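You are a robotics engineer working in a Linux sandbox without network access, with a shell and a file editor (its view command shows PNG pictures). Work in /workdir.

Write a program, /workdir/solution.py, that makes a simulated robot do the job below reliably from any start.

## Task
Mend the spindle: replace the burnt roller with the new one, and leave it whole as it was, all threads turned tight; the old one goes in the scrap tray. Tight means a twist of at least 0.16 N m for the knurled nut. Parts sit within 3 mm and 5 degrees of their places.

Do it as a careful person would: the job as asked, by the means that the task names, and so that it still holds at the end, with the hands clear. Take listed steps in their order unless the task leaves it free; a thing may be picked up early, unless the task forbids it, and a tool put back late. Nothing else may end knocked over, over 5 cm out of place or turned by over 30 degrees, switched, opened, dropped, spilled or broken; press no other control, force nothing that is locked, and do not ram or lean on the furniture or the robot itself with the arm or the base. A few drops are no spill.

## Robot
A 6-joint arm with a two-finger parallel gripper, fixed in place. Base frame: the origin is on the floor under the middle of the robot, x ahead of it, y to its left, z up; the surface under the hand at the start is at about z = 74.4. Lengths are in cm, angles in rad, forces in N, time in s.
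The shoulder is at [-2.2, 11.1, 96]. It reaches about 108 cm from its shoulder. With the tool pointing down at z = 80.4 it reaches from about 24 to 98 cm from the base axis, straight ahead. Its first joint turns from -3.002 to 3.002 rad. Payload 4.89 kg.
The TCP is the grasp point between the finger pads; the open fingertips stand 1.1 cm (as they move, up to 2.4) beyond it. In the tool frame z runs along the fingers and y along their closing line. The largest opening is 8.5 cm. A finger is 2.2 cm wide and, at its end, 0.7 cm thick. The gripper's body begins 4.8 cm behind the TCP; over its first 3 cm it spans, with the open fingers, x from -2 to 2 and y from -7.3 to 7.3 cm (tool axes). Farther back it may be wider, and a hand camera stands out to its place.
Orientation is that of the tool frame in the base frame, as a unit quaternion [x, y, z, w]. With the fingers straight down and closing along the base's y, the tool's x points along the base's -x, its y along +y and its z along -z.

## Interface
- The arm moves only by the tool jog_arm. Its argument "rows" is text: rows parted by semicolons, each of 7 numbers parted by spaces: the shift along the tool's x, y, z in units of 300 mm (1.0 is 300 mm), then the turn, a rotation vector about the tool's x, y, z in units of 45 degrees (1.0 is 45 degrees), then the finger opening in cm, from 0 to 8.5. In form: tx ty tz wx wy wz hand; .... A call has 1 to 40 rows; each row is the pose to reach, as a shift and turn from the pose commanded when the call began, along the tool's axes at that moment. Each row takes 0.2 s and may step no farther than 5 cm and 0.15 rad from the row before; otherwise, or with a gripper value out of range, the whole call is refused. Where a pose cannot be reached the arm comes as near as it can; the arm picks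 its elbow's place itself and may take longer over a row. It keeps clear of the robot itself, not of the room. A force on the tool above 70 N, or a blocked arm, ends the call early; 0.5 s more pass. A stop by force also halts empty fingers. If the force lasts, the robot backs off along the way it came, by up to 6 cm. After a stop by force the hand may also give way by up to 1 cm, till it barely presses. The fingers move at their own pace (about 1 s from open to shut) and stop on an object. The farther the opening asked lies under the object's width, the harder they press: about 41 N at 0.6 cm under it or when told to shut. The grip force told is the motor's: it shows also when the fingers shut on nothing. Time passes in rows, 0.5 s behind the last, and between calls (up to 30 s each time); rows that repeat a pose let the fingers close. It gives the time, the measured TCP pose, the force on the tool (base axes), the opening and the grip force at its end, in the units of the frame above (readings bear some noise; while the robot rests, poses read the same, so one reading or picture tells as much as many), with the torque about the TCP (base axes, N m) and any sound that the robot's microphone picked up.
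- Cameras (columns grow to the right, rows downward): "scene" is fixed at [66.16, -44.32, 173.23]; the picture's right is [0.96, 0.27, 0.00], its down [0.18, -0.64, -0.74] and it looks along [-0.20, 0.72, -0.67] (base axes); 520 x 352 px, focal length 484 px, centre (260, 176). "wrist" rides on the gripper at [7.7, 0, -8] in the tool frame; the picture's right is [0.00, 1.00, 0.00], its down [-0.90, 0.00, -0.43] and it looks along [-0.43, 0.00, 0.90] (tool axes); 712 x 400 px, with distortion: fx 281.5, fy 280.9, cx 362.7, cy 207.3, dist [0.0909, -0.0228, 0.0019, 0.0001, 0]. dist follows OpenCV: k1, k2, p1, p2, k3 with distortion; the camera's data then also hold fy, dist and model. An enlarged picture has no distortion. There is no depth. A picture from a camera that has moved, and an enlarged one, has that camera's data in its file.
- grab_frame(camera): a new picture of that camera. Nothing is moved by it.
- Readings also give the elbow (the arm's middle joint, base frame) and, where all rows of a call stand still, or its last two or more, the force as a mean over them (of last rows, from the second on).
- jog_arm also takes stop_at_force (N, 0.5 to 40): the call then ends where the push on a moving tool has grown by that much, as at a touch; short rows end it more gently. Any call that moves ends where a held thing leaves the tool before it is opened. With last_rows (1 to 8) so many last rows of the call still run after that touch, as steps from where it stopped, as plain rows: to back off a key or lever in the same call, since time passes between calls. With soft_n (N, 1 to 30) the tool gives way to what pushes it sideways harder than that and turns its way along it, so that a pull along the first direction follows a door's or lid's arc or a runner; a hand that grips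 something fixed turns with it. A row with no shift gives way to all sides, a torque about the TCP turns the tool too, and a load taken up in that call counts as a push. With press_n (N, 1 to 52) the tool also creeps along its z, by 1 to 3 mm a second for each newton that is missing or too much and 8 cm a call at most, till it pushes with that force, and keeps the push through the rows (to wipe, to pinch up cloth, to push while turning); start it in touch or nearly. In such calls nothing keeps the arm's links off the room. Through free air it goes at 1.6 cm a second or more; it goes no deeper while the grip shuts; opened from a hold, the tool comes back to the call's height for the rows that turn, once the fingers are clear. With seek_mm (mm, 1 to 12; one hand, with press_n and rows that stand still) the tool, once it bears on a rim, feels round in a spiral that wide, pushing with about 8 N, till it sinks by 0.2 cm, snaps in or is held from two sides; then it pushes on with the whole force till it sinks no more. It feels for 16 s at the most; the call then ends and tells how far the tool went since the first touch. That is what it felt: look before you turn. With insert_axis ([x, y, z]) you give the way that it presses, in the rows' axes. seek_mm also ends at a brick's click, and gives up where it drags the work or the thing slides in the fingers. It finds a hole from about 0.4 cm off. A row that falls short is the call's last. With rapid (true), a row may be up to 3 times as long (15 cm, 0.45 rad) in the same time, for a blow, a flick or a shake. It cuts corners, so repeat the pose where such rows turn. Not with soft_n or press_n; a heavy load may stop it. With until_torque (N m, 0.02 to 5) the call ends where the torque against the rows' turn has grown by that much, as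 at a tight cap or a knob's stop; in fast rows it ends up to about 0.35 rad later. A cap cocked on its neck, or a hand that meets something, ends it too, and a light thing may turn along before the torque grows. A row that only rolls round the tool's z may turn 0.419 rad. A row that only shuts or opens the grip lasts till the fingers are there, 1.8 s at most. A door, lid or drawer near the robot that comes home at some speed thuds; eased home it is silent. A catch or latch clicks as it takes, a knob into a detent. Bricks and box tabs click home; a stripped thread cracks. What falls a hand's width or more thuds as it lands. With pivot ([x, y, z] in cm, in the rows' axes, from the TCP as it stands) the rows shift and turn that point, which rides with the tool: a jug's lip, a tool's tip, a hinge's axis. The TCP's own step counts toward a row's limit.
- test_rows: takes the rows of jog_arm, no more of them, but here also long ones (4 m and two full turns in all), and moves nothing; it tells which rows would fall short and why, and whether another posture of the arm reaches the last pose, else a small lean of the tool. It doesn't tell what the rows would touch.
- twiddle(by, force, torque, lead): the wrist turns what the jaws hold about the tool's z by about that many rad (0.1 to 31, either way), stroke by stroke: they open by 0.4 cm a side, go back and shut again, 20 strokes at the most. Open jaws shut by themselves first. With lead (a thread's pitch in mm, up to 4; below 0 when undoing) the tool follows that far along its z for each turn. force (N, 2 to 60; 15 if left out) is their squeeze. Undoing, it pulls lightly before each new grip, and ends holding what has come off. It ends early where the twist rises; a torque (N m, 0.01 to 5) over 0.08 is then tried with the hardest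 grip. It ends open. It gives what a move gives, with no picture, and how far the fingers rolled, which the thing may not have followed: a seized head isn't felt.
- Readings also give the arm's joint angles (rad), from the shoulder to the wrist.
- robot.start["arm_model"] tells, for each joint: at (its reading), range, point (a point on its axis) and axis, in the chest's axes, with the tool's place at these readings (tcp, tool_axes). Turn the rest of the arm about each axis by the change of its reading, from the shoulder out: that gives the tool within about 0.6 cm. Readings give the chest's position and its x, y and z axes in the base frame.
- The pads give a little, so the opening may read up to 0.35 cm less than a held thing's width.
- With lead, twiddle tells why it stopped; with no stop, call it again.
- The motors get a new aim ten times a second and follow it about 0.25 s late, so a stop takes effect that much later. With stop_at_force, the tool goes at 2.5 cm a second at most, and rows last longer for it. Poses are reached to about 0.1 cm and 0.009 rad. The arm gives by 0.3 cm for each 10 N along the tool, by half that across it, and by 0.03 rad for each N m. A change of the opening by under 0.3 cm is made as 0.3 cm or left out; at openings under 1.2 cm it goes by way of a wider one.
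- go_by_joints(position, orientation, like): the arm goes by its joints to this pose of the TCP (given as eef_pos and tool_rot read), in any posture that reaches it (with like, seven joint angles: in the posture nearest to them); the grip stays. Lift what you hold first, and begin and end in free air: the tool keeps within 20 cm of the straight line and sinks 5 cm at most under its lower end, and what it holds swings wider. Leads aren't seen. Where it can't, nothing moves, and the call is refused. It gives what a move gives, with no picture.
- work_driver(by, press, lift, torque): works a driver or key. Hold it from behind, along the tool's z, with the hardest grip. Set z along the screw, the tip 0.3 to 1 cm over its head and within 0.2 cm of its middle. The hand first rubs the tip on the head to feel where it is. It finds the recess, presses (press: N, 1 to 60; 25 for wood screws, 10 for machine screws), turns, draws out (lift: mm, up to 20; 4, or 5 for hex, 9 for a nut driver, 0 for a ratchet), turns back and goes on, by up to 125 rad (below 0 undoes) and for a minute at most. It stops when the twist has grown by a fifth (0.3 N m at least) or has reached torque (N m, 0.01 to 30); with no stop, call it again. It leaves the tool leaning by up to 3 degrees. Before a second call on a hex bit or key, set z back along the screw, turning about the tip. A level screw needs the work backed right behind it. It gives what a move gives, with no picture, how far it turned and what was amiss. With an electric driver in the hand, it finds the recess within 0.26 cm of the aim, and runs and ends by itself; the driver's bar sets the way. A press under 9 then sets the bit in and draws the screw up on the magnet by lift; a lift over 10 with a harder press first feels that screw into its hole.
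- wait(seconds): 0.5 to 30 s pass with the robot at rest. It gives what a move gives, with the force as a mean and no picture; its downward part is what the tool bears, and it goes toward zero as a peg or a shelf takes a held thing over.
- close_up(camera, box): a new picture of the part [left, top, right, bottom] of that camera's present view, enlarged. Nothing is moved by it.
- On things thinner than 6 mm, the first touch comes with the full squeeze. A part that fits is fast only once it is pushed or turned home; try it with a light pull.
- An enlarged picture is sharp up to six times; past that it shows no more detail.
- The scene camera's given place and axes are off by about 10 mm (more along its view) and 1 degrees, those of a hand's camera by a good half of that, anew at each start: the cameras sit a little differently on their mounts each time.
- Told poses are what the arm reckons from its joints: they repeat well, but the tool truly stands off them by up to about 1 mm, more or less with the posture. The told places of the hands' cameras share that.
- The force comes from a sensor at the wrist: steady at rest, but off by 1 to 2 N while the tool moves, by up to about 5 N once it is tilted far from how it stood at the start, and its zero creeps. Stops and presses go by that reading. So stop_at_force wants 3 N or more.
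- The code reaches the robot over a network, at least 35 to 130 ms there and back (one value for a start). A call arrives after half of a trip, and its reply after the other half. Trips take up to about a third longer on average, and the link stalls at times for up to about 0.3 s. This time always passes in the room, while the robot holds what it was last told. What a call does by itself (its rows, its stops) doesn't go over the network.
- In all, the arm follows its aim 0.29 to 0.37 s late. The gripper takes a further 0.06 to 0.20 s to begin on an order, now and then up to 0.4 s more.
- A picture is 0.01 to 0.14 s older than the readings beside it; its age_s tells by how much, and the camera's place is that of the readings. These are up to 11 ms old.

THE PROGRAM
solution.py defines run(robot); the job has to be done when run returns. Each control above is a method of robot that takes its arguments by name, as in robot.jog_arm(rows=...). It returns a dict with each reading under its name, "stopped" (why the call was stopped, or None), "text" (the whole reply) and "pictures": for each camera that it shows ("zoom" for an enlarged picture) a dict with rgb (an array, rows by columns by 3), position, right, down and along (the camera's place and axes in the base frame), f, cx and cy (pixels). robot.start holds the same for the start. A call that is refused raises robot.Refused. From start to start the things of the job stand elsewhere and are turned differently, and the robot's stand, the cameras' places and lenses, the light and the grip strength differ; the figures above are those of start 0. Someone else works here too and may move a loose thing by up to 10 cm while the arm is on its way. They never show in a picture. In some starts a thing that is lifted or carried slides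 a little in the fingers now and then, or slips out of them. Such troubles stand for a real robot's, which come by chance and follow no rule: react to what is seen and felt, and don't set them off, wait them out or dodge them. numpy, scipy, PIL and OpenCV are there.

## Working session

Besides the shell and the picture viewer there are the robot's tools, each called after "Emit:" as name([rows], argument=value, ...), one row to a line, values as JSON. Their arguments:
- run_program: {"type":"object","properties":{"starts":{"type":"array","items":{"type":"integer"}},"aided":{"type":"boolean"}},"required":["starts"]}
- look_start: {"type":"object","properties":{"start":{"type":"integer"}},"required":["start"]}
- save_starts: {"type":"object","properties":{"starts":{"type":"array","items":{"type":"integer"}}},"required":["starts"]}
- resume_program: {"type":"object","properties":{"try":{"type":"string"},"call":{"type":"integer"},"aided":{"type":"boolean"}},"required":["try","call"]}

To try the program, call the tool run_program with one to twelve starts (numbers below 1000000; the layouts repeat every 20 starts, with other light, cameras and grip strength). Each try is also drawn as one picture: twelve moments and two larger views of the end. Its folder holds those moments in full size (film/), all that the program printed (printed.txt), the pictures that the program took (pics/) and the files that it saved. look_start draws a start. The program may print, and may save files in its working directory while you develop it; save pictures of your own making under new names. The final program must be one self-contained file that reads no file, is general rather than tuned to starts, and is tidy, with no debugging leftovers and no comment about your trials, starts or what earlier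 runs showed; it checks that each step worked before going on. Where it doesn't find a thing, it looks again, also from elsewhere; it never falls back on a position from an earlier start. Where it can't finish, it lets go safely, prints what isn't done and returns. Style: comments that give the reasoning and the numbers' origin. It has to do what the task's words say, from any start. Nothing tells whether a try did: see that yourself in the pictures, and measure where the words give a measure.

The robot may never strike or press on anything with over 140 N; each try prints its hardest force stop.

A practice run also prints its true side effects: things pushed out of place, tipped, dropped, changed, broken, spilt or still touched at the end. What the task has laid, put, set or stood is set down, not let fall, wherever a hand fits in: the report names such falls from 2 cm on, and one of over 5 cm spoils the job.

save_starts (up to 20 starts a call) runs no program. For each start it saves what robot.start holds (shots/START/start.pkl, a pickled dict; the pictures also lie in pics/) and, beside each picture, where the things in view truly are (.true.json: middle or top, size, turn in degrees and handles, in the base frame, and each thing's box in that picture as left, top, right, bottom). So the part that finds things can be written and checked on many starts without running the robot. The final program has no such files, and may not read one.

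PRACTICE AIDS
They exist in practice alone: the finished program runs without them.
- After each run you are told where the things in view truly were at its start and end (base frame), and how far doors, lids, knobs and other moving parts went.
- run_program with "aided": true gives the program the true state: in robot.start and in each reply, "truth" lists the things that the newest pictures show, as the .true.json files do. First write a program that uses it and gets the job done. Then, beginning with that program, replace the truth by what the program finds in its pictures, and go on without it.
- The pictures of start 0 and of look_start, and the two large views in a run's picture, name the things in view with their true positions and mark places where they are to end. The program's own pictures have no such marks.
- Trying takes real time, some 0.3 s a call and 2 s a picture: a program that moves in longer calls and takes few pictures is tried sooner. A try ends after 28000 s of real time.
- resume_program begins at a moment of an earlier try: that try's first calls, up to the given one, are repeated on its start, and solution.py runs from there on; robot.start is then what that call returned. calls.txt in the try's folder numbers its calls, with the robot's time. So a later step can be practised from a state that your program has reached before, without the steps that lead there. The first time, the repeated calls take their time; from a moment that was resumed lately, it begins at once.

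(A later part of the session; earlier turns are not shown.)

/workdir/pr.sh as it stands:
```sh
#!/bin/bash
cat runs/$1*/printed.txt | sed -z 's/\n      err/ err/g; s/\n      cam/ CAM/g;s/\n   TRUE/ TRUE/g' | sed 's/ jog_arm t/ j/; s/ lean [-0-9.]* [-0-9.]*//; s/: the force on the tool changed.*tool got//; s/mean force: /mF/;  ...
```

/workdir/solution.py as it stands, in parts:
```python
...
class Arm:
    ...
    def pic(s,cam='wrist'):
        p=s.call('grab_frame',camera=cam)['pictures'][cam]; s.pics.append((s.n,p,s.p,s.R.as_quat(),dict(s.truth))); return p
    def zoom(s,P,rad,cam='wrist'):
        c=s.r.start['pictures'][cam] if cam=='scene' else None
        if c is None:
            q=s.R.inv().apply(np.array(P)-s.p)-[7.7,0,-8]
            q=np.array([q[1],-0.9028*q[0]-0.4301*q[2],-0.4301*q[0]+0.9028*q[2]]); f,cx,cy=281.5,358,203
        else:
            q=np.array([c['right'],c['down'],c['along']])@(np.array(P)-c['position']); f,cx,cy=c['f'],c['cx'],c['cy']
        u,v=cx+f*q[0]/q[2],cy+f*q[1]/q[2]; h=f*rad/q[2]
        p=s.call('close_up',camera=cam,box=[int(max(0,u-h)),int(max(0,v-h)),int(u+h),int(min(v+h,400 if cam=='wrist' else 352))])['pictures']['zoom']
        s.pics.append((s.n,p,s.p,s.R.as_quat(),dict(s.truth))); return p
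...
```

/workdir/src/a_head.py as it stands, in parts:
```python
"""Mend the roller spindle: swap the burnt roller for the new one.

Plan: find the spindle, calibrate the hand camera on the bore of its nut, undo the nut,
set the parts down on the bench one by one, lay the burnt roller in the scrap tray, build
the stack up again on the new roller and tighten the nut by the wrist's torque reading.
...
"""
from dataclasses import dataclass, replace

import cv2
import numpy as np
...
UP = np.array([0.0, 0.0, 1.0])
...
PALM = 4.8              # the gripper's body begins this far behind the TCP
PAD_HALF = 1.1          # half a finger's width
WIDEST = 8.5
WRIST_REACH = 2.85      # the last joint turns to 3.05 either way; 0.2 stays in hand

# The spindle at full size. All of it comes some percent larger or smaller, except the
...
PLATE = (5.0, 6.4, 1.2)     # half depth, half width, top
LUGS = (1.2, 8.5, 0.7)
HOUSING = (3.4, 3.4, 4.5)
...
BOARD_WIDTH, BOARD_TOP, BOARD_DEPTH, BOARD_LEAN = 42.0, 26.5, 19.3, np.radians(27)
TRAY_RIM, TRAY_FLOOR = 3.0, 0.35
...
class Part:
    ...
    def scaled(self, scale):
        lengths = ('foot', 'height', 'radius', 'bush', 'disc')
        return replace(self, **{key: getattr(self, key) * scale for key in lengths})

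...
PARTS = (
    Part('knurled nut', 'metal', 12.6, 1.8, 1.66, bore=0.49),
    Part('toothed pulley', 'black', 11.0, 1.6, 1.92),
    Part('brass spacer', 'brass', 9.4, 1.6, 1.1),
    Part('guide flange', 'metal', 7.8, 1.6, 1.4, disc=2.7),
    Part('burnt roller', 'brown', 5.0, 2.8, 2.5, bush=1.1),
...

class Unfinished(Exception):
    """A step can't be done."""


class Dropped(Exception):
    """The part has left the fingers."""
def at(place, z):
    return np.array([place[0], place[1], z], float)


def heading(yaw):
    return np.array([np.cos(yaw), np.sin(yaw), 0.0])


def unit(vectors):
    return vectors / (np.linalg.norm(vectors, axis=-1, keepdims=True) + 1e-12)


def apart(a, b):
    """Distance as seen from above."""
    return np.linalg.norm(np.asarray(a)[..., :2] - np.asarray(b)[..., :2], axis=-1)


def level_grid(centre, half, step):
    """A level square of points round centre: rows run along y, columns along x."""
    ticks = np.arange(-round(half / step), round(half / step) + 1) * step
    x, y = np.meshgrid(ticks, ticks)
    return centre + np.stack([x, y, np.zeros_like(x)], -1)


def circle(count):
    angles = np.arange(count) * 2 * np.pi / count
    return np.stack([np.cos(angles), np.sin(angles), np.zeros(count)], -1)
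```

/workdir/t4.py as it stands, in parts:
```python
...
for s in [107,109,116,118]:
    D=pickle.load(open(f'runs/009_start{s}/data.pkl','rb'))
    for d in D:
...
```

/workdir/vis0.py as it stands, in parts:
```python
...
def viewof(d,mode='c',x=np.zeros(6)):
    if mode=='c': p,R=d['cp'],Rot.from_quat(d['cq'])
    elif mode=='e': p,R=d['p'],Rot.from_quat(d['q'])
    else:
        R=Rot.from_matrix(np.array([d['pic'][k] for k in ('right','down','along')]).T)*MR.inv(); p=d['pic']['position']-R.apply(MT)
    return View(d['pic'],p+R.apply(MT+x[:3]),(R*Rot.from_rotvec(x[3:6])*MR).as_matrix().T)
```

```bash
cd /workdir && cat > src/b_arm.py <<'E'
# ---------------------------------------------------------------------------- the arm

def fingertip(opening):
    """How far the tips stand beyond the TCP. They swing on 5.7 cm links: 1.1 open, 2.4 shut."""
    def reach(width):
        return np.sqrt(5.7 ** 2 - (width / 2 - 0.5) ** 2)
    return 1.1 + 1.3 * (reach(opening) - reach(WIDEST)) / (5.7 - reach(WIDEST))


def attitude(yaw, lean=0.0):
    """Fingers down, the hand camera looking toward heading(yaw). A lean above 0 raises the camera's side."""
    return Rotation.from_euler('ZY', [yaw, np.pi + lean])


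def room_for_hand(points, place, turn, opening):
    """The least distance from the hand at this pose to any of the points; below 0 they clash."""
    tip, jaw = fingertip(opening), opening / 2
    boxes = np.array([
        [(-PAD_HALF, -jaw - 1.0, tip - 3), (PAD_HALF, jaw + 1.0, tip)],     # pads
        [(-2.0, -jaw - 3.1, -7.8), (2.0, jaw + 3.1, tip - 3)],              # finger links
        [(-2.0, -6.4, -7.8), (2.0, 6.4, -PALM)],                            # knuckles
        [(-4.5, -6.4, -30.0), (4.5, 6.4, -7.8)],                            # body and wrist
        [(0.0, -3.3, -12.5), (11.3, 3.3, -6.2)],                            # camera
    ])
    local = turn.inv().apply(points - place)[:, None]
    outside = np.maximum(boxes[:, 0] - local, local - boxes[:, 1])
    return (np.linalg.norm(np.maximum(outside, 0), axis=-1) + np.minimum(outside.max(-1), 0)).min()


class Arm:
    """Moves in base coordinates, on top of jog_arm's rows, which count from the commanded pose."""

    def __init__(self, robot):
        self.robot = robot
        self.opening, self.lean, self.holding = WIDEST, 0.0, False
        self.read(robot.start)
        self.aim_here()

    def read(self, reply):
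        self.place = np.array(reply['eef_pos'], float)
        self.turn = Rotation.from_quat(reply['tool_rot'])
        self.twist = reply['wrist_torque'][2]
        self.width = reply['grip_width']
        self.joints = reply['joint angles']

    def aim_here(self):
        """The robot doesn't tell its commanded pose, so that is reckoned along from here."""
        self.aim, self.aim_turn = self.place, self.turn
        side = self.turn.apply([0, 1, 0])
        # The yaw isn't wrapped, so that it also tells how far the wrist is wound up.
        self.yaw = nearest_angle(np.arctan2(-side[0], side[1]), self.joints[0] - self.joints[-1])

    def trim(self):
        """In free air, draws the reckoning toward the reading. Only part way: friction scatters that by 0.05."""
        self.aim = self.aim + 0.4 * (self.place - self.aim)
        self.aim_turn = self.aim_turn * Rotation.from_rotvec(0.2 * (self.aim_turn.inv() * self.turn).as_rotvec())

    def jog(self, shift, turn, rows, rest=0, **options):
        """A shift and a turn (tool axes) spread evenly over so many rows. Returns why it stopped, or None."""
        shares = np.minimum(np.arange(1, rows + rest + 1) / rows, 1)
        whole = np.r_[np.divide(shift, 30), np.divide(turn, np.pi / 4)]
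        text = ';'.join(' '.join(f'{value:.6f}' for value in (*whole * share, self.opening)) for share in shares)
        reply = self.robot.jog_arm(rows=text, **options)
        self.read(reply)
        stopped, way = reply['stopped'], self.aim_turn.apply(shift)
        if not stopped:
            self.aim, self.aim_turn = self.aim + way, self.aim_turn * Rotation.from_rotvec(turn)
        elif "row's line" in stopped:
            self.aim = self.aim + unit(way) * ((self.place - self.aim) @ unit(way))
        else:
            self.aim_here()
        # A held part keeps the jaws SQUEEZE wider than asked, less what the pads give.
        if self.holding and (self.width < self.opening + 0.2 or 'left the tool' in (stopped or '')):
            self.holding = False
            raise Dropped()
        return stopped

    def move(self, place, yaw=None, lean=None, step=4.0, rest=0, guard=None):
        """Goes straight to a pose, step cm a row. With guard, it stops at that push and returns True."""
        yaw = self.yaw if yaw is None else yaw
        lean = self.lean if lean is None else lean
        length = np.linalg.norm(place - self.aim)
        if length > 36 * step or abs(yaw - self.yaw) > 2.0:     # too much for one call's 40 rows
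            return (self.move((self.aim + place) / 2, (self.yaw + yaw) / 2, (self.lean + lean) / 2, step, 0, guard)
                    or self.move(place, yaw, lean, step, rest, guard))
        self.yaw, self.lean = yaw, lean
        turn = (self.aim_turn.inv() * attitude(yaw, lean)).as_rotvec()
        rows = 1 + int(max(length / step, np.linalg.norm(turn) / 0.14))
        options = {'stop_at_force': guard} if guard else {}
        stopped = self.jog(self.aim_turn.inv().apply(place - self.aim), turn, rows, rest, **options)
        if stopped and not guard:
            raise Unfinished(f'the arm was stopped: {stopped}')
        return bool(stopped)

    def rise(self, by, **how):
        return self.move(self.aim + by * UP, **how)

    def spin(self, by, pitch=0.0, rate=0.4, **options):
        """Rolls the upright hand, anticlockwise from above, along a right-hand thread of that pitch."""
        self.yaw += by
        return self.jog([0, 0, -pitch * by / (2 * np.pi)], [0, 0, -by], 1 + int(abs(by) / rate), **options)

    def open(self, opening):
        self.holding = False
        if min(opening, WIDEST) != self.opening:
            self.opening = min(opening, WIDEST)
            self.jog(np.zeros(3), np.zeros(3), 1)

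    def close_on(self, width):
        """Grips, and tells whether the jaws met something of about that width."""
        self.opening = width - SQUEEZE
        self.jog(np.zeros(3), np.zeros(3), 2)
        self.holding = abs(self.width - width) < 0.4
        return self.holding


E
cat > src/c_vision.py <<'E'
# ---------------------------------------------------------------------------- pictures

class View:
    """A picture with its camera's place. fix shifts and turns that camera along its own axes."""

    def __init__(self, picture, fix=np.zeros(6)):
        self.picture = picture
        told = np.array([picture['right'], picture['down'], picture['along']], float)
        self.eye = picture['position'] + fix[:3] @ told
        self.axes = Rotation.from_rotvec(fix[3:]).as_matrix().T @ told
        self.focal = np.array([picture['f'], picture.get('fy', picture['f'])])
        self.middle = np.array([picture['cx'], picture['cy']]) - 0.5    # arrays count from a pixel's middle
        self.size = np.array(picture['rgb'].shape[1::-1])

    def project(self, points):
        local = (points - self.eye) @ self.axes.T
        x, y = (local[..., i] / np.maximum(local[..., 2], 0.1) for i in (0, 1))
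        if self.picture.get('dist') is not None:
            k1, k2, p1, p2, k3 = self.picture['dist']
            r2 = np.minimum(x * x + y * y, 3.0)     # past the picture's corners the polynomial folds back
            gain = 1 + r2 * (k1 + r2 * (k2 + r2 * k3))
            x, y = (x * gain + 2 * p1 * x * y + p2 * (r2 + 2 * x * x),
                    y * gain + 2 * p2 * x * y + p1 * (r2 + 2 * y * y))
        return np.stack([x, y], -1) * self.focal + self.middle

    def hit(self, pixels, z):
        """Where the rays of an undistorted picture's pixels meet the height z."""
        rays = np.c_[(np.atleast_2d(pixels) - self.middle) / self.focal, np.ones(len(np.atleast_2d(pixels)))]
        return self.slide(self.eye + rays @ self.axes, z)

    def slide(self, points, z):
        """The points, moved along their lines of sight to the height z."""
        rays = points - self.eye
        return self.eye + rays * (z - self.eye[2]) / rays[..., 2:]

    def shows(self, points):
        pixels = self.project(points)
        return ((pixels >= 0) & (pixels <= self.size - 1)).all(-1)

    def flatten(self, image, grid):
        """The image as seen from straight above, for whatever lies at the grid's height."""
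        middle = grid[len(grid) // 2, len(grid) // 2]
        pixels_a_cell = self.focal[0] * apart(grid[0, 0], grid[0, 1]) / np.linalg.norm(middle - self.eye)
        image = cv2.GaussianBlur(image, (0, 0), max(0.7, 0.5 * pixels_a_cell))
        return cv2.remap(image, self.project(grid).astype(np.float32), None, cv2.INTER_LINEAR,
                         borderMode=cv2.BORDER_REPLICATE)

    @cached_property
    def tone(self):
        """The square root makes the grain about equally strong in dark and light places."""
        return np.sqrt(self.picture['rgb'].astype(np.float32) + 4)

    @cached_property
    def colours(self):
        """Lightness, red over green, green over blue: as logarithms, against the grey bench that fills
        most of a whole picture. That takes out the exposure and the colour cast."""
        logs = np.log(self.picture['rgb'].astype(np.float32) + 8)
        maps = np.dstack([logs.mean(-1), logs[..., 0] - logs[..., 1], logs[..., 1] - logs[..., 2]])
        return maps - np.median(maps[::4, ::4], axis=(0, 1))

    def edges(self, grid):
        """Edge normals as complex numbers with doubled angles, so that it's all one which side is the
        lighter. Their length nears 1 at any edge well over the grain: bare metal may be as grey as the bench."""
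        flat = cv2.GaussianBlur(self.flatten(self.tone, grid), (0, 0), 0.6)
        slope = (cv2.Sobel(flat, -1, 1, 0) + 1j * cv2.Sobel(flat, -1, 0, 1)) / 8
        return (slope ** 2).sum(-1) / ((abs(slope) ** 2).sum(-1) + GRAIN ** 2) * self.shows(grid)


def peaks(scores, floor, gap, most):
    """Indices of the highest local peaks over floor."""
    found = np.argwhere((scores > floor) & (scores == maximum_filter(scores, gap)))
    return sorted(map(tuple, found), key=lambda index: -scores[index])[:most]


def circle_match(edges, radius):
    """For each cell, the share of a circle round it (radius in cells) that has an edge along it."""
    ticks = np.arange(-int(radius) - 2, int(radius) + 3)
    offsets = ticks + 1j * ticks[:, None]
    band = np.maximum(0, 1 - abs(abs(offsets) - radius))
    kernel = band * np.exp(2j * np.angle(offsets)) / band.sum()
    return sum(cv2.filter2D(np.float32(half(edges)), -1, half(kernel).copy(), borderType=cv2.BORDER_CONSTANT)
               for half in (np.real, np.imag))


def outline_match(view, part, around, reach, step):
    """How well an upright part fits the picture, for each place of its top face within reach of around."""
    grid = level_grid(around, reach + part.widest + 2 * step, step)
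    edges = view.edges(grid)
    scores = [circle_match(edges, radius / step) for radius in (part.bore, part.radius, part.bush) if radius]
    if part.disc:
        scores.append(circle_match(view.edges(grid - 0.75 * part.height * UP), part.disc / step))
    return grid, np.mean(scores, 0) * (apart(grid, around) <= reach)


def has_colour(view, part, top):
    face = top + circle(24) * (part.radius + max(part.bush, part.bore)) / 2
    columns, rows = np.clip(view.project(face).round().astype(int), 0, view.size - 1).T
    colour = np.median(view.colours[rows, columns], 0)
    return all(low < value < high for value, (low, high) in zip(colour, COLOURS[part.colour]))


def spot_part(view, part, around, reach):
    """Likely places of an upright part's top face in a whole picture, the best first."""
    grid, scores = outline_match(view, part, around, reach, 0.12)
    places = [grid[index] for index in peaks(scores, 0.5, 15, 12)]
    return [top for top in places if has_colour(view, part, top)]


def measure_bore(view, part, around, reach):
    """The middle of a part's bore in a close-up, to about 0.01, and the pixels of its rim; or None."""
    grid, scores = outline_match(view, part, around, reach, 0.05)
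    if scores.max() < 0.5:
        return None
    centre, radius, spokes = grid.reshape(-1, 3)[scores.argmax()], part.bore, circle(72)
    for span in (0.12, 0.05):   # the steepest step along each spoke, then again nearer to the fitted circle
        pixels = view.project(centre + spokes[:, None] * (radius + np.linspace(-span, span, 61))[:, None])
        tones = np.dstack([map_coordinates(plane, [pixels[..., 1], pixels[..., 0]], prefilter=False)
                           for plane in cv2.split(cv2.GaussianBlur(view.tone, (0, 0), 1.0))])
        rim = pixels[np.arange(72), np.linalg.norm(np.gradient(tones, axis=1), axis=-1).argmax(1)]
        points = view.hit(rim, around[2])
        fit = least_squares(lambda x: apart(points, x) - x[2], [*centre[:2], radius], loss='cauchy', f_scale=0.005)
        centre, radius = at(fit.x, around[2]), fit.x[2]
    on_circle = abs(fit.fun) < 0.02
    return (centre, rim[on_circle]) if on_circle.mean() > 0.6 and abs(radius - part.bore) < 0.09 else None


def draw_spindle(view, foot, yaw, scale):
    """The whole spindle as this camera would see it, in labels: 1 bench round it, 2 dark, 3 the painted
    housing, 0 anything. Returns the drawing and its top left corner in the picture."""
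    def block(size, margin=0.0):
        depth, width, top = np.multiply(size, scale)
        corners = rectangle(foot, yaw, depth + margin, width + margin)
        return np.r_[corners + (top > 2) * PLATE[2] * UP, corners + top * UP]

    def drum(part):
        rim = foot + circle(12) * part.widest * scale
        return np.r_[rim + part.foot * scale * UP, rim + (part.foot + part.height) * scale * UP]

    solids = [(1, block(PLATE, 2.0)), (0, block(LUGS)), (2, block(PLATE)), (3, block(HOUSING))]
    solids += [(2 * (part.colour == 'black'), drum(part)) for part in PARTS[4::-1]]
    outlines = [view.project(points) for _, points in solids]
    corner = np.floor(np.concatenate(outlines).min(0)).astype(int)
    drawing = np.zeros(np.ceil(np.concatenate(outlines).max(0) - corner).astype(int)[::-1] + 1, np.uint8)
    for (label, _), outline in zip(solids, outlines):
        cv2.fillConvexPoly(drawing, cv2.convexHull(np.int32((outline - corner) * 16)), label, shift=4)
    return drawing, corner


def find_spindle(view, bench, around=None):
    """The spindle's foot and the yaw of its plate's short axis, away from the robot; or None.

    Each blue or green patch is tried as the housing. The leaflet's drawings of it fail: they
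    lack the size and the perspective of the real one."""
    light, red, yellow = cv2.split(cv2.GaussianBlur(view.colours, (0, 0), 0.8))
    painted = np.clip((-red - yellow / 2 - 0.1) / 0.2, 0, 1)
    _, _, stats, middles = cv2.connectedComponentsWithStats(np.uint8(painted > 0.6))
    patches = middles[1 + np.argsort(-stats[1:, cv2.CC_STAT_AREA])[:12]]
    feet = [at(point, bench) for point in view.hit(patches, bench + 3)]
    best, found = 0.5, None
    for foot in feet:
        if not 25 < apart(foot, UP) < 100 or (around is not None and apart(foot, around) > 10):
            continue
        surround = view.flatten(light, level_grid(foot, 12, 1.0))
        dark = np.clip((np.median(surround) - light - 0.1) / 0.3, 0, 1)
        layers = [(1 - dark) * (1 - painted), dark * (1 - painted), painted]
        slack = int(5 * view.focal[0] / np.linalg.norm(foot - view.eye))    # 5 cm, in pixels
        for yaw in np.arctan2(foot[1], foot[0]) + np.radians(np.arange(-90, 90, 5)):
            drawing, corner = draw_spindle(view, foot, yaw, 0.96)
            size = np.array(drawing.shape[::-1]) + 2 * slack
            scores = 1.0
            for label, layer in enumerate(layers, 1):
                mask = np.float32(drawing == label)
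                patch = cv2.getRectSubPix(layer, size.tolist(), (corner - slack + (size - 1) / 2).tolist())
                scores = scores * cv2.matchTemplate(patch, mask / (mask.sum() + 1), cv2.TM_CCORR)
            _, score, _, shift = cv2.minMaxLoc(np.cbrt(scores))
            if score > best:
                pixel = view.project(foot) + shift - slack
                fit = least_squares(lambda x: view.project(at(x, bench)) - pixel, foot[:2])
                best, found = score, (at(fit.x, bench), yaw)
    return found


def find_board(view, foot, yaw):
    """The middle of the leaflet's lower edge and the yaw that it leans toward; or None.
    It is the nearest long straight edge behind the spindle."""
    step, lines = 0.25, []
    grid = level_grid(foot + 15 * heading(yaw), 50, step)
    edges = view.edges(grid)
    behind, along = np.arange(8, 32, step), np.arange(-45, 45, step)
    for angle in yaw + np.radians(np.arange(-30, 30, 0.5)):
        points = foot + behind[:, None, None] * heading(angle) + along[:, None] * heading(angle + np.pi / 2)
        cells = np.float32((points - grid[0, 0])[..., :2] / step)
        fit = cv2.remap(np.float32((edges * np.exp(-2j * angle)).real), cells, None, cv2.INTER_LINEAR)
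        fit = uniform_filter1d(fit, int(BOARD_WIDTH / step), axis=1, mode='constant')
        # A centimetre nearer counts as much as 3 percent more of the edge.
        merit = np.where(fit > 0.5, fit - 0.03 * behind[:, None], -np.inf)
        lines.append((merit.max(), points.reshape(-1, 3)[merit.argmax()], angle))
    merit, middle, angle = max(lines, key=lambda line: line[0])
    return (middle, angle) if np.isfinite(merit) else None


def find_tray(view, around):
    """The yellow tray's rim as (middle, yaw, half length, half width); or None."""
    step = 0.25
    grid = level_grid(around + TRAY_RIM * UP, 50, step)
    colours = view.flatten(view.colours, grid)
    yellow = (colours[..., 2] > 0.6) & (colours[..., 2] > 2 * colours[..., 1]) & view.shows(grid)
    # The opening takes off anything as narrow as the brass spacer.
    yellow = cv2.morphologyEx(np.uint8(yellow), cv2.MORPH_OPEN, cv2.getStructuringElement(cv2.MORPH_ELLIPSE, (11, 11)))
    patches, _ = cv2.findContours(yellow, cv2.RETR_EXTERNAL, cv2.CHAIN_APPROX_SIMPLE)
    patch = max(patches, key=cv2.contourArea, default=None)
    if patch is None or cv2.contourArea(patch) * step ** 2 < 50:    # a quarter of the tray
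        return None
    middle, size, angle = cv2.minAreaRect(patch)
    return grid[0, 0] + at(middle, 0) * step, np.radians(angle), size[0] * step / 2, size[1] * step / 2


def bare_bench(view, around):
    """A grid on the bench, and each point's distance from the nearest thing, edge or unseen place."""
    step = 0.25
    grid = level_grid(around, 35, step)
    colours = view.flatten(view.colours, grid)
    bare = (abs(view.edges(grid)) < 0.8) & (abs(colours) < (0.6, 0.2, 0.2)).all(-1) & view.shows(grid)
    bare &= view.project(grid)[..., 1] < view.middle[1] + 15    # the hand and its load fill the lower half
    return grid, cv2.distanceTransform(cv2.medianBlur(np.uint8(bare), 3), cv2.DIST_L2, 5) * step


E
python3 - <<'E'
import re
p='/workdir/src/a_head.py'; s=open(p).read()
s=s.replace("from dataclasses import dataclass, replace\n","from dataclasses import dataclass, replace\nfrom functools import cached_property\n")
s=s.replace("WIDEST = 8.5\n","WIDEST = 8.5\nSQUEEZE = 0.8           # the jaws press with all their force from 0.6 under a thing's width on\n")
s=s.replace('''

class Unfinished''','''
# Ranges of (lightness, red over green, green over blue), see View.colours.
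COLOURS = {
    'metal': ((-0.7, 3.0), (-0.2, 0.2), (-0.2, 0.25)),
    'black': ((-3.0, -0.15), (-0.2, 0.2), (-0.2, 0.25)),
    'brass': ((-3.0, 3.0), (-0.1, 0.5), (0.25, 3.0)),
    'brown': ((-3.0, 0.4), (0.15, 0.55), (-0.1, 0.5)),
    'red': ((-3.0, 3.0), (0.55, 3.0), (-0.3, 0.9)),
}
GRAIN = 0.12            # a slope of View.tone, from cell to cell, that the cameras' grain stays under


class Unfinished''',1)
s=s.replace('''def unit(vectors)''','''def nearest_angle(angle, to):
    return to + (angle - to + np.pi) % (2 * np.pi) - np.pi


def unit(vectors)''')
s=s.replace('''def circle(count)''','''def rectangle(centre, yaw, half_length, half_width, count=1):
    """Points along a level rectangle's outline, count to a side."""
    signs = np.array([(1, 1), (-1, 1), (-1, -1), (1, -1)])
    corners = centre + signs @ np.array([half_length * heading(yaw), half_width * heading(yaw + np.pi / 2)])
    return np.linspace(corners, np.roll(corners, -1, 0), count, endpoint=False).reshape(-1, 3)


def circle(count)''')
open(p,'w').write(s)
E
cat > build.sh <<'E'
#!/bin/bash
cd /workdir; cat src/[a-y]_*.py > final.py; cp final.py solution.py
for f in "$@"; do cat $f >> solution.py; done
python3 -c "import ast;ast.parse(open('/workdir/solution.py').read())"
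E
chmod +x build.sh; cat src/[a-y]_*.py > final.py
cat > t5.py <<'E'
import pickle,json,time,sys
src=open('final.py').read().replace("            if score > best:","            LOG.append((score,foot))\n            if score > best:")
LOG=[]; exec(src)
np.set_printoptions(precision=2,suppress=True,linewidth=200)
def rep(name,v,T):
    LOG.clear(); t=time.time(); r=find_spindle(v,74.4); t=time.time()-t
    c=np.array(T['knurled nut']['centre']); yaw=T['burnt roller']['yaw']+90
    good=max([s for s,f in LOG if apart(f,c)<8],default=0); bad=max([s for s,f in LOG if apart(f,c)>=8],default=0)
    tr=find_tray(v,at(c,74.4))
    print(name,'%.2f %.2f'%(good,bad),None if r is None else ((r[0]-c)[:2],round(np.degrees(r[1])-yaw)),'%.1fs'%t,'tray',tr and ((tr[0]-T['scrap tray']['centre'])[:2],np.array(tr[2:])*2),T['scrap tray']['size'][:2])
    return r
for i in range(20):
    d=pickle.load(open(f'shots/{i}/start.pkl','rb')); T={t['name']:t for t in json.load(open(f'shots/{i}/pics/000_scene.true.json'))['things']}
    rep(i,View(d['pictures']['scene']),T)
for s in [100,101,107,109,116,118]:
    D=pickle.load(open(f'runs/009_start{s}/data.pkl','rb'))
    for d in D[:3]:
        r=rep((s,d['tag']),View(d['pic']),d['truth'])
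    t=time.time();b=find_board(View(d['pic']),*r); print('  board',b and ((b[0]-r[0])@heading(b[1]),(b[0]-r[0])@heading(b[1]+np.pi/2),np.degrees(b[1]-r[1])),time.time()-t)
E
python3 t5.py
```

```text
0 0.77 0.40 (array([ 0.56, -0.47]), -3) 0.6s tray (array([ 0.66, -1.34]), array([12.94, 16.23])) [14.5, 12.3]Traceback (most recent call last):
  File "/workdir/t5.py", line 14, in <module>
    rep(i,View(d['pictures']['scene']),T)
    ~~~^^^^^^^^^^^^^^^^^^^^^^^^^^^^^^^^^^
  File "/workdir/t5.py", line 10, in rep
    print(name,'%.2f %.2f'%(good,bad),None if r is None else ((r[0]-c)[:2],round(np.degrees(r[1])-yaw)),'%.1fs'%t,'tray',tr and ((tr[0]-T['scrap tray']['centre'])[:2],np.array(tr[2:])*2),T['scrap tray']['size'][:2])
                                                                                                                                        ~~~~~~~~~~~~~~~^^^^^^^^^^
KeyError: 'centre'
```

```bash
cd /workdir && sed -i "s/\['things'\]}/['things'] if 'centre' in t}/" t5.py && python3 t5.py | sed 's/array//g; s/np.float64//g'
```

```text
0 0.77 0.40 (([ 0.56, -0.47]), -3) 0.5s tray (([ 0.66, -1.34]), ([12.94, 16.23])) [14.5, 12.3]Traceback (most recent call last):
  File "/workdir/t5.py", line 14, in <module>
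    rep(i,View(d['pictures']['scene']),T)
    ~~~^^^^^^^^^^^^^^^^^^^^^^^^^^^^^^^^^^
  File "/workdir/t5.py", line 10, in rep
    print(name,'%.2f %.2f'%(good,bad),None if r is None else ((r[0]-c)[:2],round(np.degrees(r[1])-yaw)),'%.1fs'%t,'tray',tr and ((tr[0]-T['scrap tray']['centre'])[:2],np.array(tr[2:])*2),T['scrap tray']['size'][:2])
                                                                                                                                        ~^^^^^^^^^^^^^^
KeyError: 'scrap tray'
```

```bash
cd /workdir && python3 -c "
import json
for i in (1,2,3): print([ (t['name'],list(t)[1]) for t in json.load(open(f'shots/{i}/pics/000_scene.true.json'))['things']])
"; sed -i "s/\['things'\] if 'centre' in t}/['things']}/; s/T\['scrap tray'\]\['centre'\]/(T['scrap tray'].get('centre') or T['scrap tray']['top'])/" t5.py && python3 t5.py | sed 's/array//g; s/np.float64//g'
```

```text
[('new roller', 'centre'), ('guide flange', 'centre'), ('brass spacer', 'centre'), ('toothed pulley', 'centre'), ('knurled nut', 'centre'), ('burnt roller', 'centre'), ('scrap tray', 'top')]
[('new roller', 'centre'), ('guide flange', 'centre'), ('brass spacer', 'centre'), ('toothed pulley', 'centre'), ('knurled nut', 'centre'), ('burnt roller', 'centre'), ('scrap tray', 'top')]
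[('new roller', 'centre'), ('guide flange', 'centre'), ('brass spacer', 'centre'), ('toothed pulley', 'centre'), ('knurled nut', 'centre'), ('burnt roller', 'centre'), ('scrap tray', 'top')]
0 0.77 0.40 (([ 0.56, -0.47]), -3) 0.5s tray (([ 0.66, -1.34]), ([12.94, 16.23])) [14.5, 12.3]
1 0.79 0.39 (([-0.28,  0.49]), -1) 0.5s tray (([-0.51, -0.89]), ([16.4 , 15.58])) [13.6, 12.3]
2 0.81 0.00 (([0.45, 1.67]), -1) 0.1s tray (([0.87, 0.84]), ([13.64, 17.92])) [14.1, 11.8]
3 0.86 0.35 (([-0.87, -3.17]), 1) 0.1s tray (([-2.63, -2.68]), ([13.58, 16.3 ])) [12.9, 10.6]
4 0.80 0.37 (([ 1.95, -2.67]), 2) 0.4s tray (([ 1.6, -2.6]), ([12.44, 18.5 ])) [14.0, 10.8]
5 0.85 0.40 (([ 0.8, -1.4]), -3) 0.5s tray (([ 0.06, -1.49]), ([14.65, 17.11])) [14.1, 12.4]
6 0.85 0.00 (([-1.71,  3.07]), -1) 0.1s tray (([-1.12,  1.83]), ([13.31, 15.66])) [15.3, 12.1]
7 0.78 0.39 (([ 0.46, -3.14]), -4) 0.2s tray (([ 0.82, -3.32]), ([14.4 , 15.04])) [14.2, 13.5]
8 0.79 0.59 (([-0.97, -5.13]), -4) 0.5s tray (([-1.46, -5.41]), ([15.4 , 14.94])) [12.8, 12.1]
9 0.79 0.39 (([ 0.09, -0.92]), -5) 0.4s tray (([-0.11, -1.48]), ([15.28, 16.22])) [13.8, 12.1]
10 0.77 0.36 (([-0.53, -3.65]), -1) 0.4s tray (([-0.76, -3.71]), ([12.9 , 16.97])) [14.5, 10.7]
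11 0.76 0.35 (([-0.31, -0.7 ]), -3) 0.1s tray (([-0.48, -1.34]), ([13.69, 15.26])) [13.2, 10.8]
12 0.74 0.38 (([-1.02, -0.98]), -4) 0.4s tray (([-0.41, -1.45]), ([12.49, 16.54])) [13.0, 11.5]
13 0.83 0.38 (([-0.76,  1.48]), 0) 0.3s tray (([-0.69,  0.67]), ([13.37, 16.53])) [13.3, 11.8]
14 0.79 0.38 (([ 0.57, -0.37]), 1) 0.3s tray (([-0.89,  0.05]), ([12.23, 19.02])) [15.1, 12.3]
15 0.80 0.56 (([-1.15, -0.5 ]), 0) 0.9s tray None [15.0, 12.0]
16 0.85 0.38 (([1.01, 2.07]), -2) 0.2s tray (([0.96, 0.46]), ([13.85, 16.99])) [14.7, 13.2]
17 0.77 0.58 (([ 1.48, -0.73]), 0) 0.5s tray (([ 1.42, -1.  ]), ([13.77, 15.65])) [12.7, 12.3]
18 0.82 0.39 (([-0.48,  0.35]), -2) 0.3s tray (([ 0.33, -0.72]), ([13.49, 18.06])) [15.0, 13.0]
19 0.76 0.38 (([ 0.85, -0.52]), 0) 0.4s tray (([-0.72,  0.44]), ([13.74, 15.47])) [12.8, 11.0]
(100, 'survey') 0.84 0.38 (([-0.14,  0.12]), -1) 0.7s tray (([-0.21, -0.6 ]), ([13.  , 14.97])) [14.5, 12.3]
(100, 'scene') 0.78 0.38 (([0.03, 1.55]), -2) 0.3s tray (([0.07, 0.49]), ([12.88, 16.44])) [14.5, 12.3]
(100, 'high') 0.86 0.39 (([-0.1 , -0.02]), -1) 0.4s tray (([-0.08, -0.59]), ([12.67, 15.38])) [14.5, 12.3]
  board ((17.5), (2.250000000000001), (-12.499999999999998)) 0.21684956550598145
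(101, 'survey') 0.79 0.38 (([-0.08, -0.08]), 1) 0.4s tray (([-0.28, -0.32]), ([14.13, 15.95])) [15.2, 14.0]
(101, 'scene') 0.73 0.38 (([-0.41, -0.24]), 4) 0.5s tray (([-0.49, -1.25]), ([15.87, 15.41])) [15.2, 14.0]
(101, 'high') 0.82 0.38 (([ 0.01, -0.01]), 1) 0.6s tray (([-0.  ,  0.27]), ([12.7 , 15.78])) [15.2, 14.0]
  board ((14.499999999999991), (-2.7500000000000013), (-2.4999999999999973)) 0.16287016868591309
(107, 'survey') 0.74 0.40 (([-0.86,  0.09]), 1) 0.2s tray (([-2.02,  0.89]), ([12.68, 14.12])) [14.2, 13.5]
(107, 'scene') 0.83 0.38 (([1.58, 0.54]), -2) 0.2s tray (([2.09, 0.18]), ([13.47, 15.17])) [14.2, 13.5]
(107, 'high') 0.76 0.00 (([-0.42,  0.69]), 1) 0.2s tray (([-1.66,  1.34]), ([12.64, 14.01])) [14.2, 13.5]
  board ((12.749999999999988), (-16.499999999999993), (15.499999999999996)) 0.16061997413635254
(109, 'survey') 0.79 0.40 (([ 0.61, -0.14]), 1) 0.2s tray (([ 0.74, -0.3 ]), ([14.3 , 16.56])) [15.4, 13.8]
(109, 'scene') 0.79 0.40 (([-0.32,  0.06]), -10) 0.3s tray (([-0.17, -1.73]), ([15.38, 18.36])) [15.4, 13.8]
(109, 'high') 0.80 0.40 (([ 0.44, -0.16]), 1) 0.4s tray (([ 0.59, -0.41]), ([14.08, 16.77])) [15.4, 13.8]
  board ((19.0), (-6.749999999999999), (-9.0)) 0.13762974739074707
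(116, 'survey') 0.85 0.38 (([ 0.33, -0.21]), -2) 0.2s tray (([-0.14, -0.15]), ([13.61, 16.11])) [14.7, 13.2]
(116, 'scene') 0.87 0.39 (([3.57, 0.11]), -4) 0.2s tray (([ 3.34, -0.38]), ([13.04, 15.98])) [14.7, 13.2]
(116, 'high') 0.87 0.35 (([ 0.34, -0.14]), -1) 0.3s tray (([-0.15, -0.05]), ([13.33, 16.38])) [14.7, 13.2]
  board ((15.249999999999991), (-14.749999999999998), (11.000000000000004)) 0.1613025665283203
(118, 'survey') 0.80 0.45 (([0.3 , 0.31]), -1) 0.2s tray (([-0.04, -0.39]), ([14.79, 15.32])) [15.0, 13.0]
(118, 'scene') 0.80 0.39 (([0.59, 1.77]), -2) 0.3s tray (([0.96, 0.16]), ([14.2 , 18.06])) [15.0, 13.0]
(118, 'high') 0.81 0.38 (([0.26, 0.23]), -1) 1.0s tray (([-0.02, -0.28]), ([14.21, 15.64])) [15.0, 13.0]
  board ((15.750000000000002), (-9.499999999999998), (-6.000000000000002)) 0.14094209671020508
```

```bash
cd /workdir && python3 - <<'E'
p='/workdir/src/c_vision.py'; s=open(p).read()
s=s.replace("best, found = 0.5, None","best, found = 0.6, None")
s=s.replace("(colours[..., 2] > 0.6) &","(colours[..., 2] > 0.3) &")
open(p,'w').write(s)
E
./build.sh; cat > t6.py <<'E'
import pickle,json,time,sys
exec(open('final.py').read())
import vis0
np.set_printoptions(precision=2,suppress=True,linewidth=200)
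CAL=pickle.load(open('cal009.pkl','rb'))
def vw(d,s):
    o=vis0.viewof(d,'e',CAL[s]); return View({**d['pic'],'position':o.eye,'right':o.axes[0],'down':o.axes[1],'along':o.axes[2]})
for s in [107,109,116,118]:
    D=pickle.load(open(f'runs/009_start{s}/data.pkl','rb')); T=D[0]['truth']; z0=T['new roller']['foot_top_z'][0]
    sc=(T['toothed pulley']['foot_top_z'][1]-z0)/12.6; parts=[p.scaled(sc) for p in PARTS]
    good={};bad={}; tt=0;n=0
    for d in D:
        k=d['tag'].split(' ',1)
        if k[0] in('parked','over','near'):
            v=vw(d,s)
            for p in parts:
                t=time.time(); g,S=outline_match(v,p,at(d['p'],z0+p.height),30,0.12); tt+=time.time()-t;n+=1
                c=d['truth'][p.name]['centre'] if p.name in d['truth'] else [0,0,0]; b=0
                for i in peaks(S,0.3,15,12):
                    ok=has_colour(v,p,g[i])
                    if apart(g[i],c)<0.6: b=max(b,S[i]*(1 if ok else 0.01))
                    elif ok and S[i]>0.42: 
                        near=min(d['truth'].values(),key=lambda t:apart(t['centre'],g[i])); bad.setdefault(p.name,[]).append((round(float(S[i]),2),near['name'].split()[1][:3] if apart(near['centre'],g[i])<3 else '?'))
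                if k[0]=='parked' or k[1]==p.name: good.setdefault(p.name,[]).append(b)
        if k[0] in('table','gripped','held','low') and k[1] in d['truth']:
            v=vw(d,s); p=[p for p in parts if p.name==k[1]][0]; t=d['truth'][k[1]]; c=at(t['centre'],t['foot_top_z'][1])
            g,S=outline_match(v,p,c,1.2,0.05); m=measure_bore(v,p,c,1.2)
            good.setdefault(p.name+' z',[]).append(S.max()*(1 if m and apart(m[0],c)<0.15 else -1))
    print(s,tt/n)
    for p in parts: print('  ',p.name,np.array(good.get(p.name)),np.array(good.get(p.name+' z')),sorted(bad.get(p.name,[]))[::-1][:5])
E
python3 t6.py
```

```text
107 0.10972939838062633
   knurled nut [0.98 0.97 0.99] [0.85 0.91 0.9  0.92 0.84 0.91] [(0.88, 'pul'), (0.86, 'pul'), (0.86, 'pul'), (0.85, 'pul'), (0.77, 'fla')]
   toothed pulley [0.89 0.88 0.91] [0.63 0.64 0.67 0.66 0.62 0.65] [(0.81, 'spa'), (0.8, 'spa'), (0.79, 'spa'), (0.76, 'spa'), (0.71, 'spa')]
   brass spacer [0.92 0.95 0.97] [0.93 0.95 0.98 0.96 0.93 0.95] [(0.54, 'spa'), (0.48, 'spa'), (0.43, '?')]
   guide flange [0.86 0.83 0.78] [0.71 0.74 0.77 0.73 0.7  0.73] [(0.92, 'rol'), (0.85, 'rol'), (0.84, 'rol'), (0.84, 'rol'), (0.83, 'rol')]
   burnt roller [0.87] [0.92 0.93 0.98] []
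   new roller [0.98 0.98 0.99] [0.93 0.9  0.92] []
109 0.1096281437646775
   knurled nut [0.99] [0.92 0.92 0.9 ] [(0.88, 'pul'), (0.84, 'pul'), (0.83, 'pul'), (0.81, 'fla'), (0.78, 'fla')]
   toothed pulley [0.89] [0.64 0.63 0.65] [(0.86, 'spa'), (0.81, 'spa'), (0.75, 'spa'), (0.66, 'spa'), (0.59, '?')]
   brass spacer [0.94 0.95 0.96] [ 0.96  0.96  0.98  0.97  0.95 -0.03] []
   guide flange [0.95 0.86 0.78] [ 0.73 -0.   -0.    0.72  0.72  0.73] [(0.93, 'rol'), (0.83, 'nut'), (0.81, 'rol'), (0.81, 'nut'), (0.79, 'rol')]
   burnt roller [0] [0.92 0.94 0.99] [(0.97, 'tra')]
   new roller [0.97 0.97 0.99] [0.94 0.94 0.94] []
116 0.10704498580007842
   knurled nut [0.98 0.77 0.97] [ 0.86 -0.89  0.88  0.89  0.85  0.87] [(0.89, 'pul'), (0.88, 'pul'), (0.78, 'fla'), (0.76, 'fla'), (0.74, 'rol')]
   toothed pulley [0.93 0.92 0.9 ] [0.64 0.63 0.68 0.63 0.64 0.63] [(0.9, 'nut'), (0.86, 'spa'), (0.85, 'spa'), (0.84, 'spa'), (0.81, 'nut')]
   brass spacer [0.96 0.94 0.95] [ 0.92 -0.93  0.97 -0.94  0.92  0.94] [(0.57, 'spa')]
   guide flange [0.85 0.79 0.77] [-0.71  0.71  0.77 -0.74  0.71  0.71] [(0.88, 'rol'), (0.87, 'rol'), (0.87, 'rol'), (0.85, 'rol'), (0.82, 'rol')]
   burnt roller [0] [0.91 0.91 0.98] []
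   new roller [0.97 0.98 0.98] [0.94 0.9  0.92] []
118 0.10426613778779001
   knurled nut [0.98 0.82 0.96] [0.83 0.81 0.87 0.86 0.83 0.78] [(0.77, 'fla'), (0.75, 'fla'), (0.75, 'fla'), (0.74, 'fla'), (0.73, 'fla')]
   toothed pulley [0.92 0.89 0.9 ] [0.62 0.63 0.66 0.64 0.62 0.61] [(0.83, 'spa'), (0.83, 'spa'), (0.79, 'spa'), (0.73, 'spa'), (0.71, 'nut')]
   brass spacer [0.95 0.96 0.96] [0.82 0.85 0.98 0.93 0.85 0.89] [(0.56, 'spa')]
   guide flange [0.9  0.85 0.77] [0.63 0.65 0.78 0.68 0.65 0.65] [(0.89, 'rol'), (0.79, 'rol'), (0.79, 'nut'), (0.78, 'nut'), (0.77, 'nut')]
   burnt roller [0] [0.94 0.93 0.99] []
   new roller [0.97 0.98 0.99] [0.97 0.94 0.96] []
```

```bash
cd /workdir && python3 - <<'E'
p='/workdir/src/c_vision.py'; s=open(p).read()
a=s.index("    def edges(self, grid):"); b=s.index("def peaks(")
s=s[:a]+'''    def edges(self, grid):
        """Edge normals as complex numbers with doubled angles, so that it's all one which side is the
        lighter. Their length nears 1 at any crisp edge, however faint: metal may be as grey as the bench."""
        flat = cv2.GaussianBlur(self.flatten(self.tone, grid), (0, 0), 0.6)
        slope = (cv2.Sobel(flat, -1, 1, 0) + 1j * cv2.Sobel(flat, -1, 0, 1)) / 8
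        steep = np.linalg.norm(slope, axis=-1)
        crisp = np.maximum(steep - cv2.GaussianBlur(steep, (0, 0), 1.5), 0)    # soft shadows drop out
        return np.exp(1j * np.angle((slope ** 2).sum(-1))) * crisp ** 2 / (crisp ** 2 + GRAIN ** 2) * self.shows(grid)


'''+s[b:]
s=s.replace('''    face = top + circle(24) * (part.radius + max(part.bush, part.bore)) / 2
''','''    face = top + circle(24) * (part.radius + max(part.bush, part.bore)) / 2
    if part.disc:
        face = top - 0.75 * part.height * UP + circle(24) * (part.radius + part.disc) / 2
''')
s=s.replace("outline_match(view, part, around, reach, 0.05)","outline_match(view, part, around, reach, 0.1)")
open(p,'w').write(s)
E
sed -i 's/^GRAIN = 0.12 /GRAIN = 0.04 /' src/a_head.py; sed -i 's/1.2,0.05)/1.2,0.1)/; s/apart(m\[0\],c)<0.15/apart(m[0],c)<0.25/' t6.py; ./build.sh; python3 t6.py
```

```text
107 0.12382379083922415
   knurled nut [0.97 0.96 0.99] [0.84 0.94 0.98 0.96 0.82 0.92] [(0.64, 'spa'), (0.59, 'pul'), (0.59, 'fla'), (0.58, 'pul'), (0.58, 'pul')]
   toothed pulley [0.82 0.81 0.88] [0.7  0.71 0.81 0.72 0.65 0.69] [(0.58, 'spa'), (0.55, 'spa'), (0.55, 'spa'), (0.53, 'spa'), (0.52, 'spa')]
   brass spacer [0.68 0.81 0.92] [0.76 0.87 0.96 0.86 0.77 0.88] []
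   guide flange [0.84 0.78 0.73] [0.59 0.68 0.71 0.68 0.61 0.66] []
   burnt roller [0.61] [0.83 0.82 0.95] []
   new roller [0.93 0.97 0.98] [0.85 0.79 0.85] []
109 0.12216957977839879
   knurled nut [0.99] [0.93 0.94 0.98] [(0.58, 'fla'), (0.57, 'pul'), (0.55, 'fla'), (0.55, 'fla'), (0.55, '?')]
   toothed pulley [0.81] [0.66 0.69 0.81] [(0.5, 'spa'), (0.48, 'spa'), (0.47, 'spa')]
   brass spacer [0.72 0.81 0.91] [ 0.88  0.9   0.97  0.89  0.88 -0.02] []
   guide flange [0.93 0.82 0.74] [ 0.63 -0.   -0.    0.67  0.66  0.67] []
   burnt roller [0] [0.8  0.85 0.96] [(0.89, 'tra')]
   new roller [0.93 0.91 0.98] [0.87 0.88 0.85] []
116 0.12343883153164026
   knurled nut [0.96 0.68 0.95] [0.83 0.87 0.95 0.85 0.78 0.84] [(0.62, 'pul'), (0.61, 'fla'), (0.6, 'pul'), (0.59, 'fla'), (0.59, 'fla')]
   toothed pulley [0.83 0.82 0.86] [0.66 0.69 0.81 0.7  0.64 0.68] [(0.59, 'nut'), (0.55, 'spa'), (0.55, 'spa'), (0.52, 'nut'), (0.5, 'spa')]
   brass spacer [0.62 0.77 0.95] [0.76 0.76 0.94 0.82 0.78 0.76] []
   guide flange [0.81 0.74 0.69] [0.62 0.6  0.72 0.62 0.62 0.63] []
   burnt roller [0] [0.8  0.83 0.94] []
   new roller [0.88 0.94 0.96] [0.83 0.8  0.82] []
118 0.12267917214017926
   knurled nut [0.96 0.78 0.95] [0.78 0.72 0.93 0.77 0.73 0.7 ] [(0.6, 'fla'), (0.58, 'fla'), (0.57, 'fla'), (0.56, 'fla'), (0.55, 'fla')]
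   toothed pulley [0.8  0.78 0.83] [0.66 0.68 0.78 0.69 0.64 0.68] [(0.57, 'spa'), (0.54, 'spa'), (0.53, 'spa'), (0.52, 'spa'), (0.5, 'spa')]
   brass spacer [0.76 0.78 0.87] [0.59 0.59 0.94 0.81 0.54 0.66] []
   guide flange [0.89 0.78 0.71] [0.55 0.55 0.74 0.57 0.55 0.54] [(0.43, 'spa')]
   burnt roller [0] [0.82 0.82 0.96] [(0.88, 'tra')]
   new roller [0.9  0.95 0.97] [0.92 0.81 0.87] []
```

```bash
cd /workdir && cat e4.py | tail -32; cat e5.py; ls runs; ./pr.sh 008 | cut -c1-190 | head -60
```

```text
def run(robot):
    a=Arm2(robot); a.pic(); a.pic('scene')
    c=np.array([59.7,48.03,0]); z0=74.68; top=89.2; hi=top+5
    yaw=np.radians(46); R=down(yaw)
    u=np.array([np.cos(yaw),np.sin(yaw),0]); v=np.array([-u[1],u[0],0])
    at=lambda P,z:np.array([P[0],P[1],z])
    seat={'new roller':79.6,'guide flange':82.4,'brass spacer':84.0,'toothed pulley':85.6,'knurled nut':88.3}
    for n,d,above in [('new roller',5.0,2.2),('guide flange',2.8,0.6),('brass spacer',2.2,0.25),('toothed pulley',3.8,0.25),('knurled nut',3.3,0.5)]:
        P=a.truth[n]['centre']; Rg=R if n!='new roller' else down(yaw-0.6)
        a.move(at(P,hi),Rg,hand=d+1.5)
        a.move(at(P,z0+above+tip(d)))
        a.grip(d-0.8,2); a.move(at(P,hi+2)); a.move(at(c,hi+2),R)
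        for off in [0.35*v,0.25*v,0.15*v,0.25*u,0.15*u,-0.15*u,0*u]:
            print('OFF',n,off@u,off@v)
            a.move(at(c+off,88.8+above+tip(d)))
            a.move(at(c+off,max(seat[n],85)+above+tip(d)-0.5),step=0.3,stop_at_force=6); a.show(n)
        a.move(at(c,seat[n]+above+tip(d)-0.5),step=0.4,stop_at_force=6); a.show(n)
        if n=='knurled nut': break
        a.grip(d+1.5,1); a.move(at(c,hi));a.pic('scene'); a.show(n)
    q1=a.last['joint angles'][0]
    a.move(a.cp-[0,0,0.1])
    a.spin(q1+2.8-yaw); a.show(n)
    for i in range(14):
        a.grip(2.5,1)
        r=a.spin(-5.6,-5.6/6.283*0.125,until_torque=0.12); a.show('knurled nut')
        if r['stopped']: break
        a.grip(4.3,1); a.spin(5.6)
    a.grip(4.3,1); a.spin(a.last['joint angles'][-1]+2.8); a.grip(2.5,1)
    for i in range(25):
        a.spin(-0.03); a.show(n)
    print('.'*2000)
def run(robot):
    a=Arm2(robot); 
    def sh():
        a.truth={}; a.pic(); print([(k,t['centre'],t['tilt']) for k,t in a.truth.items() if 'spacer' in k])
    sh()
    a.hand=3.7
    a.move([37.8,49.8,77.3]); sh()
    a.grip(1.4,2); sh()
    a.move([37.8,49.8,85]); sh()
002_start4
003_start4
004_start4
005_start4
006_start4
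007_start4
008_start4
009_start100
009_start101
009_start107
009_start109
009_start116
009_start118
[('brass spacer' [37.8 49.8 75.4] 0)]
2 j 278.6 [37.73 49.92 77.33] yaw 0.801 F [-1.0 -0.1 -0.3] T [0.01 -0.15 0.0] w 3.68 0.0 err [-0.07 0.12 0.03] [ 0. 0.004 -0. ]
[('brass spacer' [32.1 51.7 75.4] 180)]
4 j 280.2 [37.73 49.92 77.33] yaw 0.801 F [-0.9 -0.1 -0.3] T [0.0 -0.13 0.0] w 1.4 0.1 mF[-0.95 -0.06 -0.22]
[('brass spacer' [32.1 51.7 75.4] 180)]
6 j 282.4 [37.84 49.89 84.97] yaw 0.801 F [-0.8 -0.1 0.0] T [0.01 -0.13 -0.02] w 1.4 0.0 err [ 0.04 0.09 -0.03] [ 0. 0.004 -0. ]
[('brass spacer' [32.1 51.7 75.4] 180)]
```

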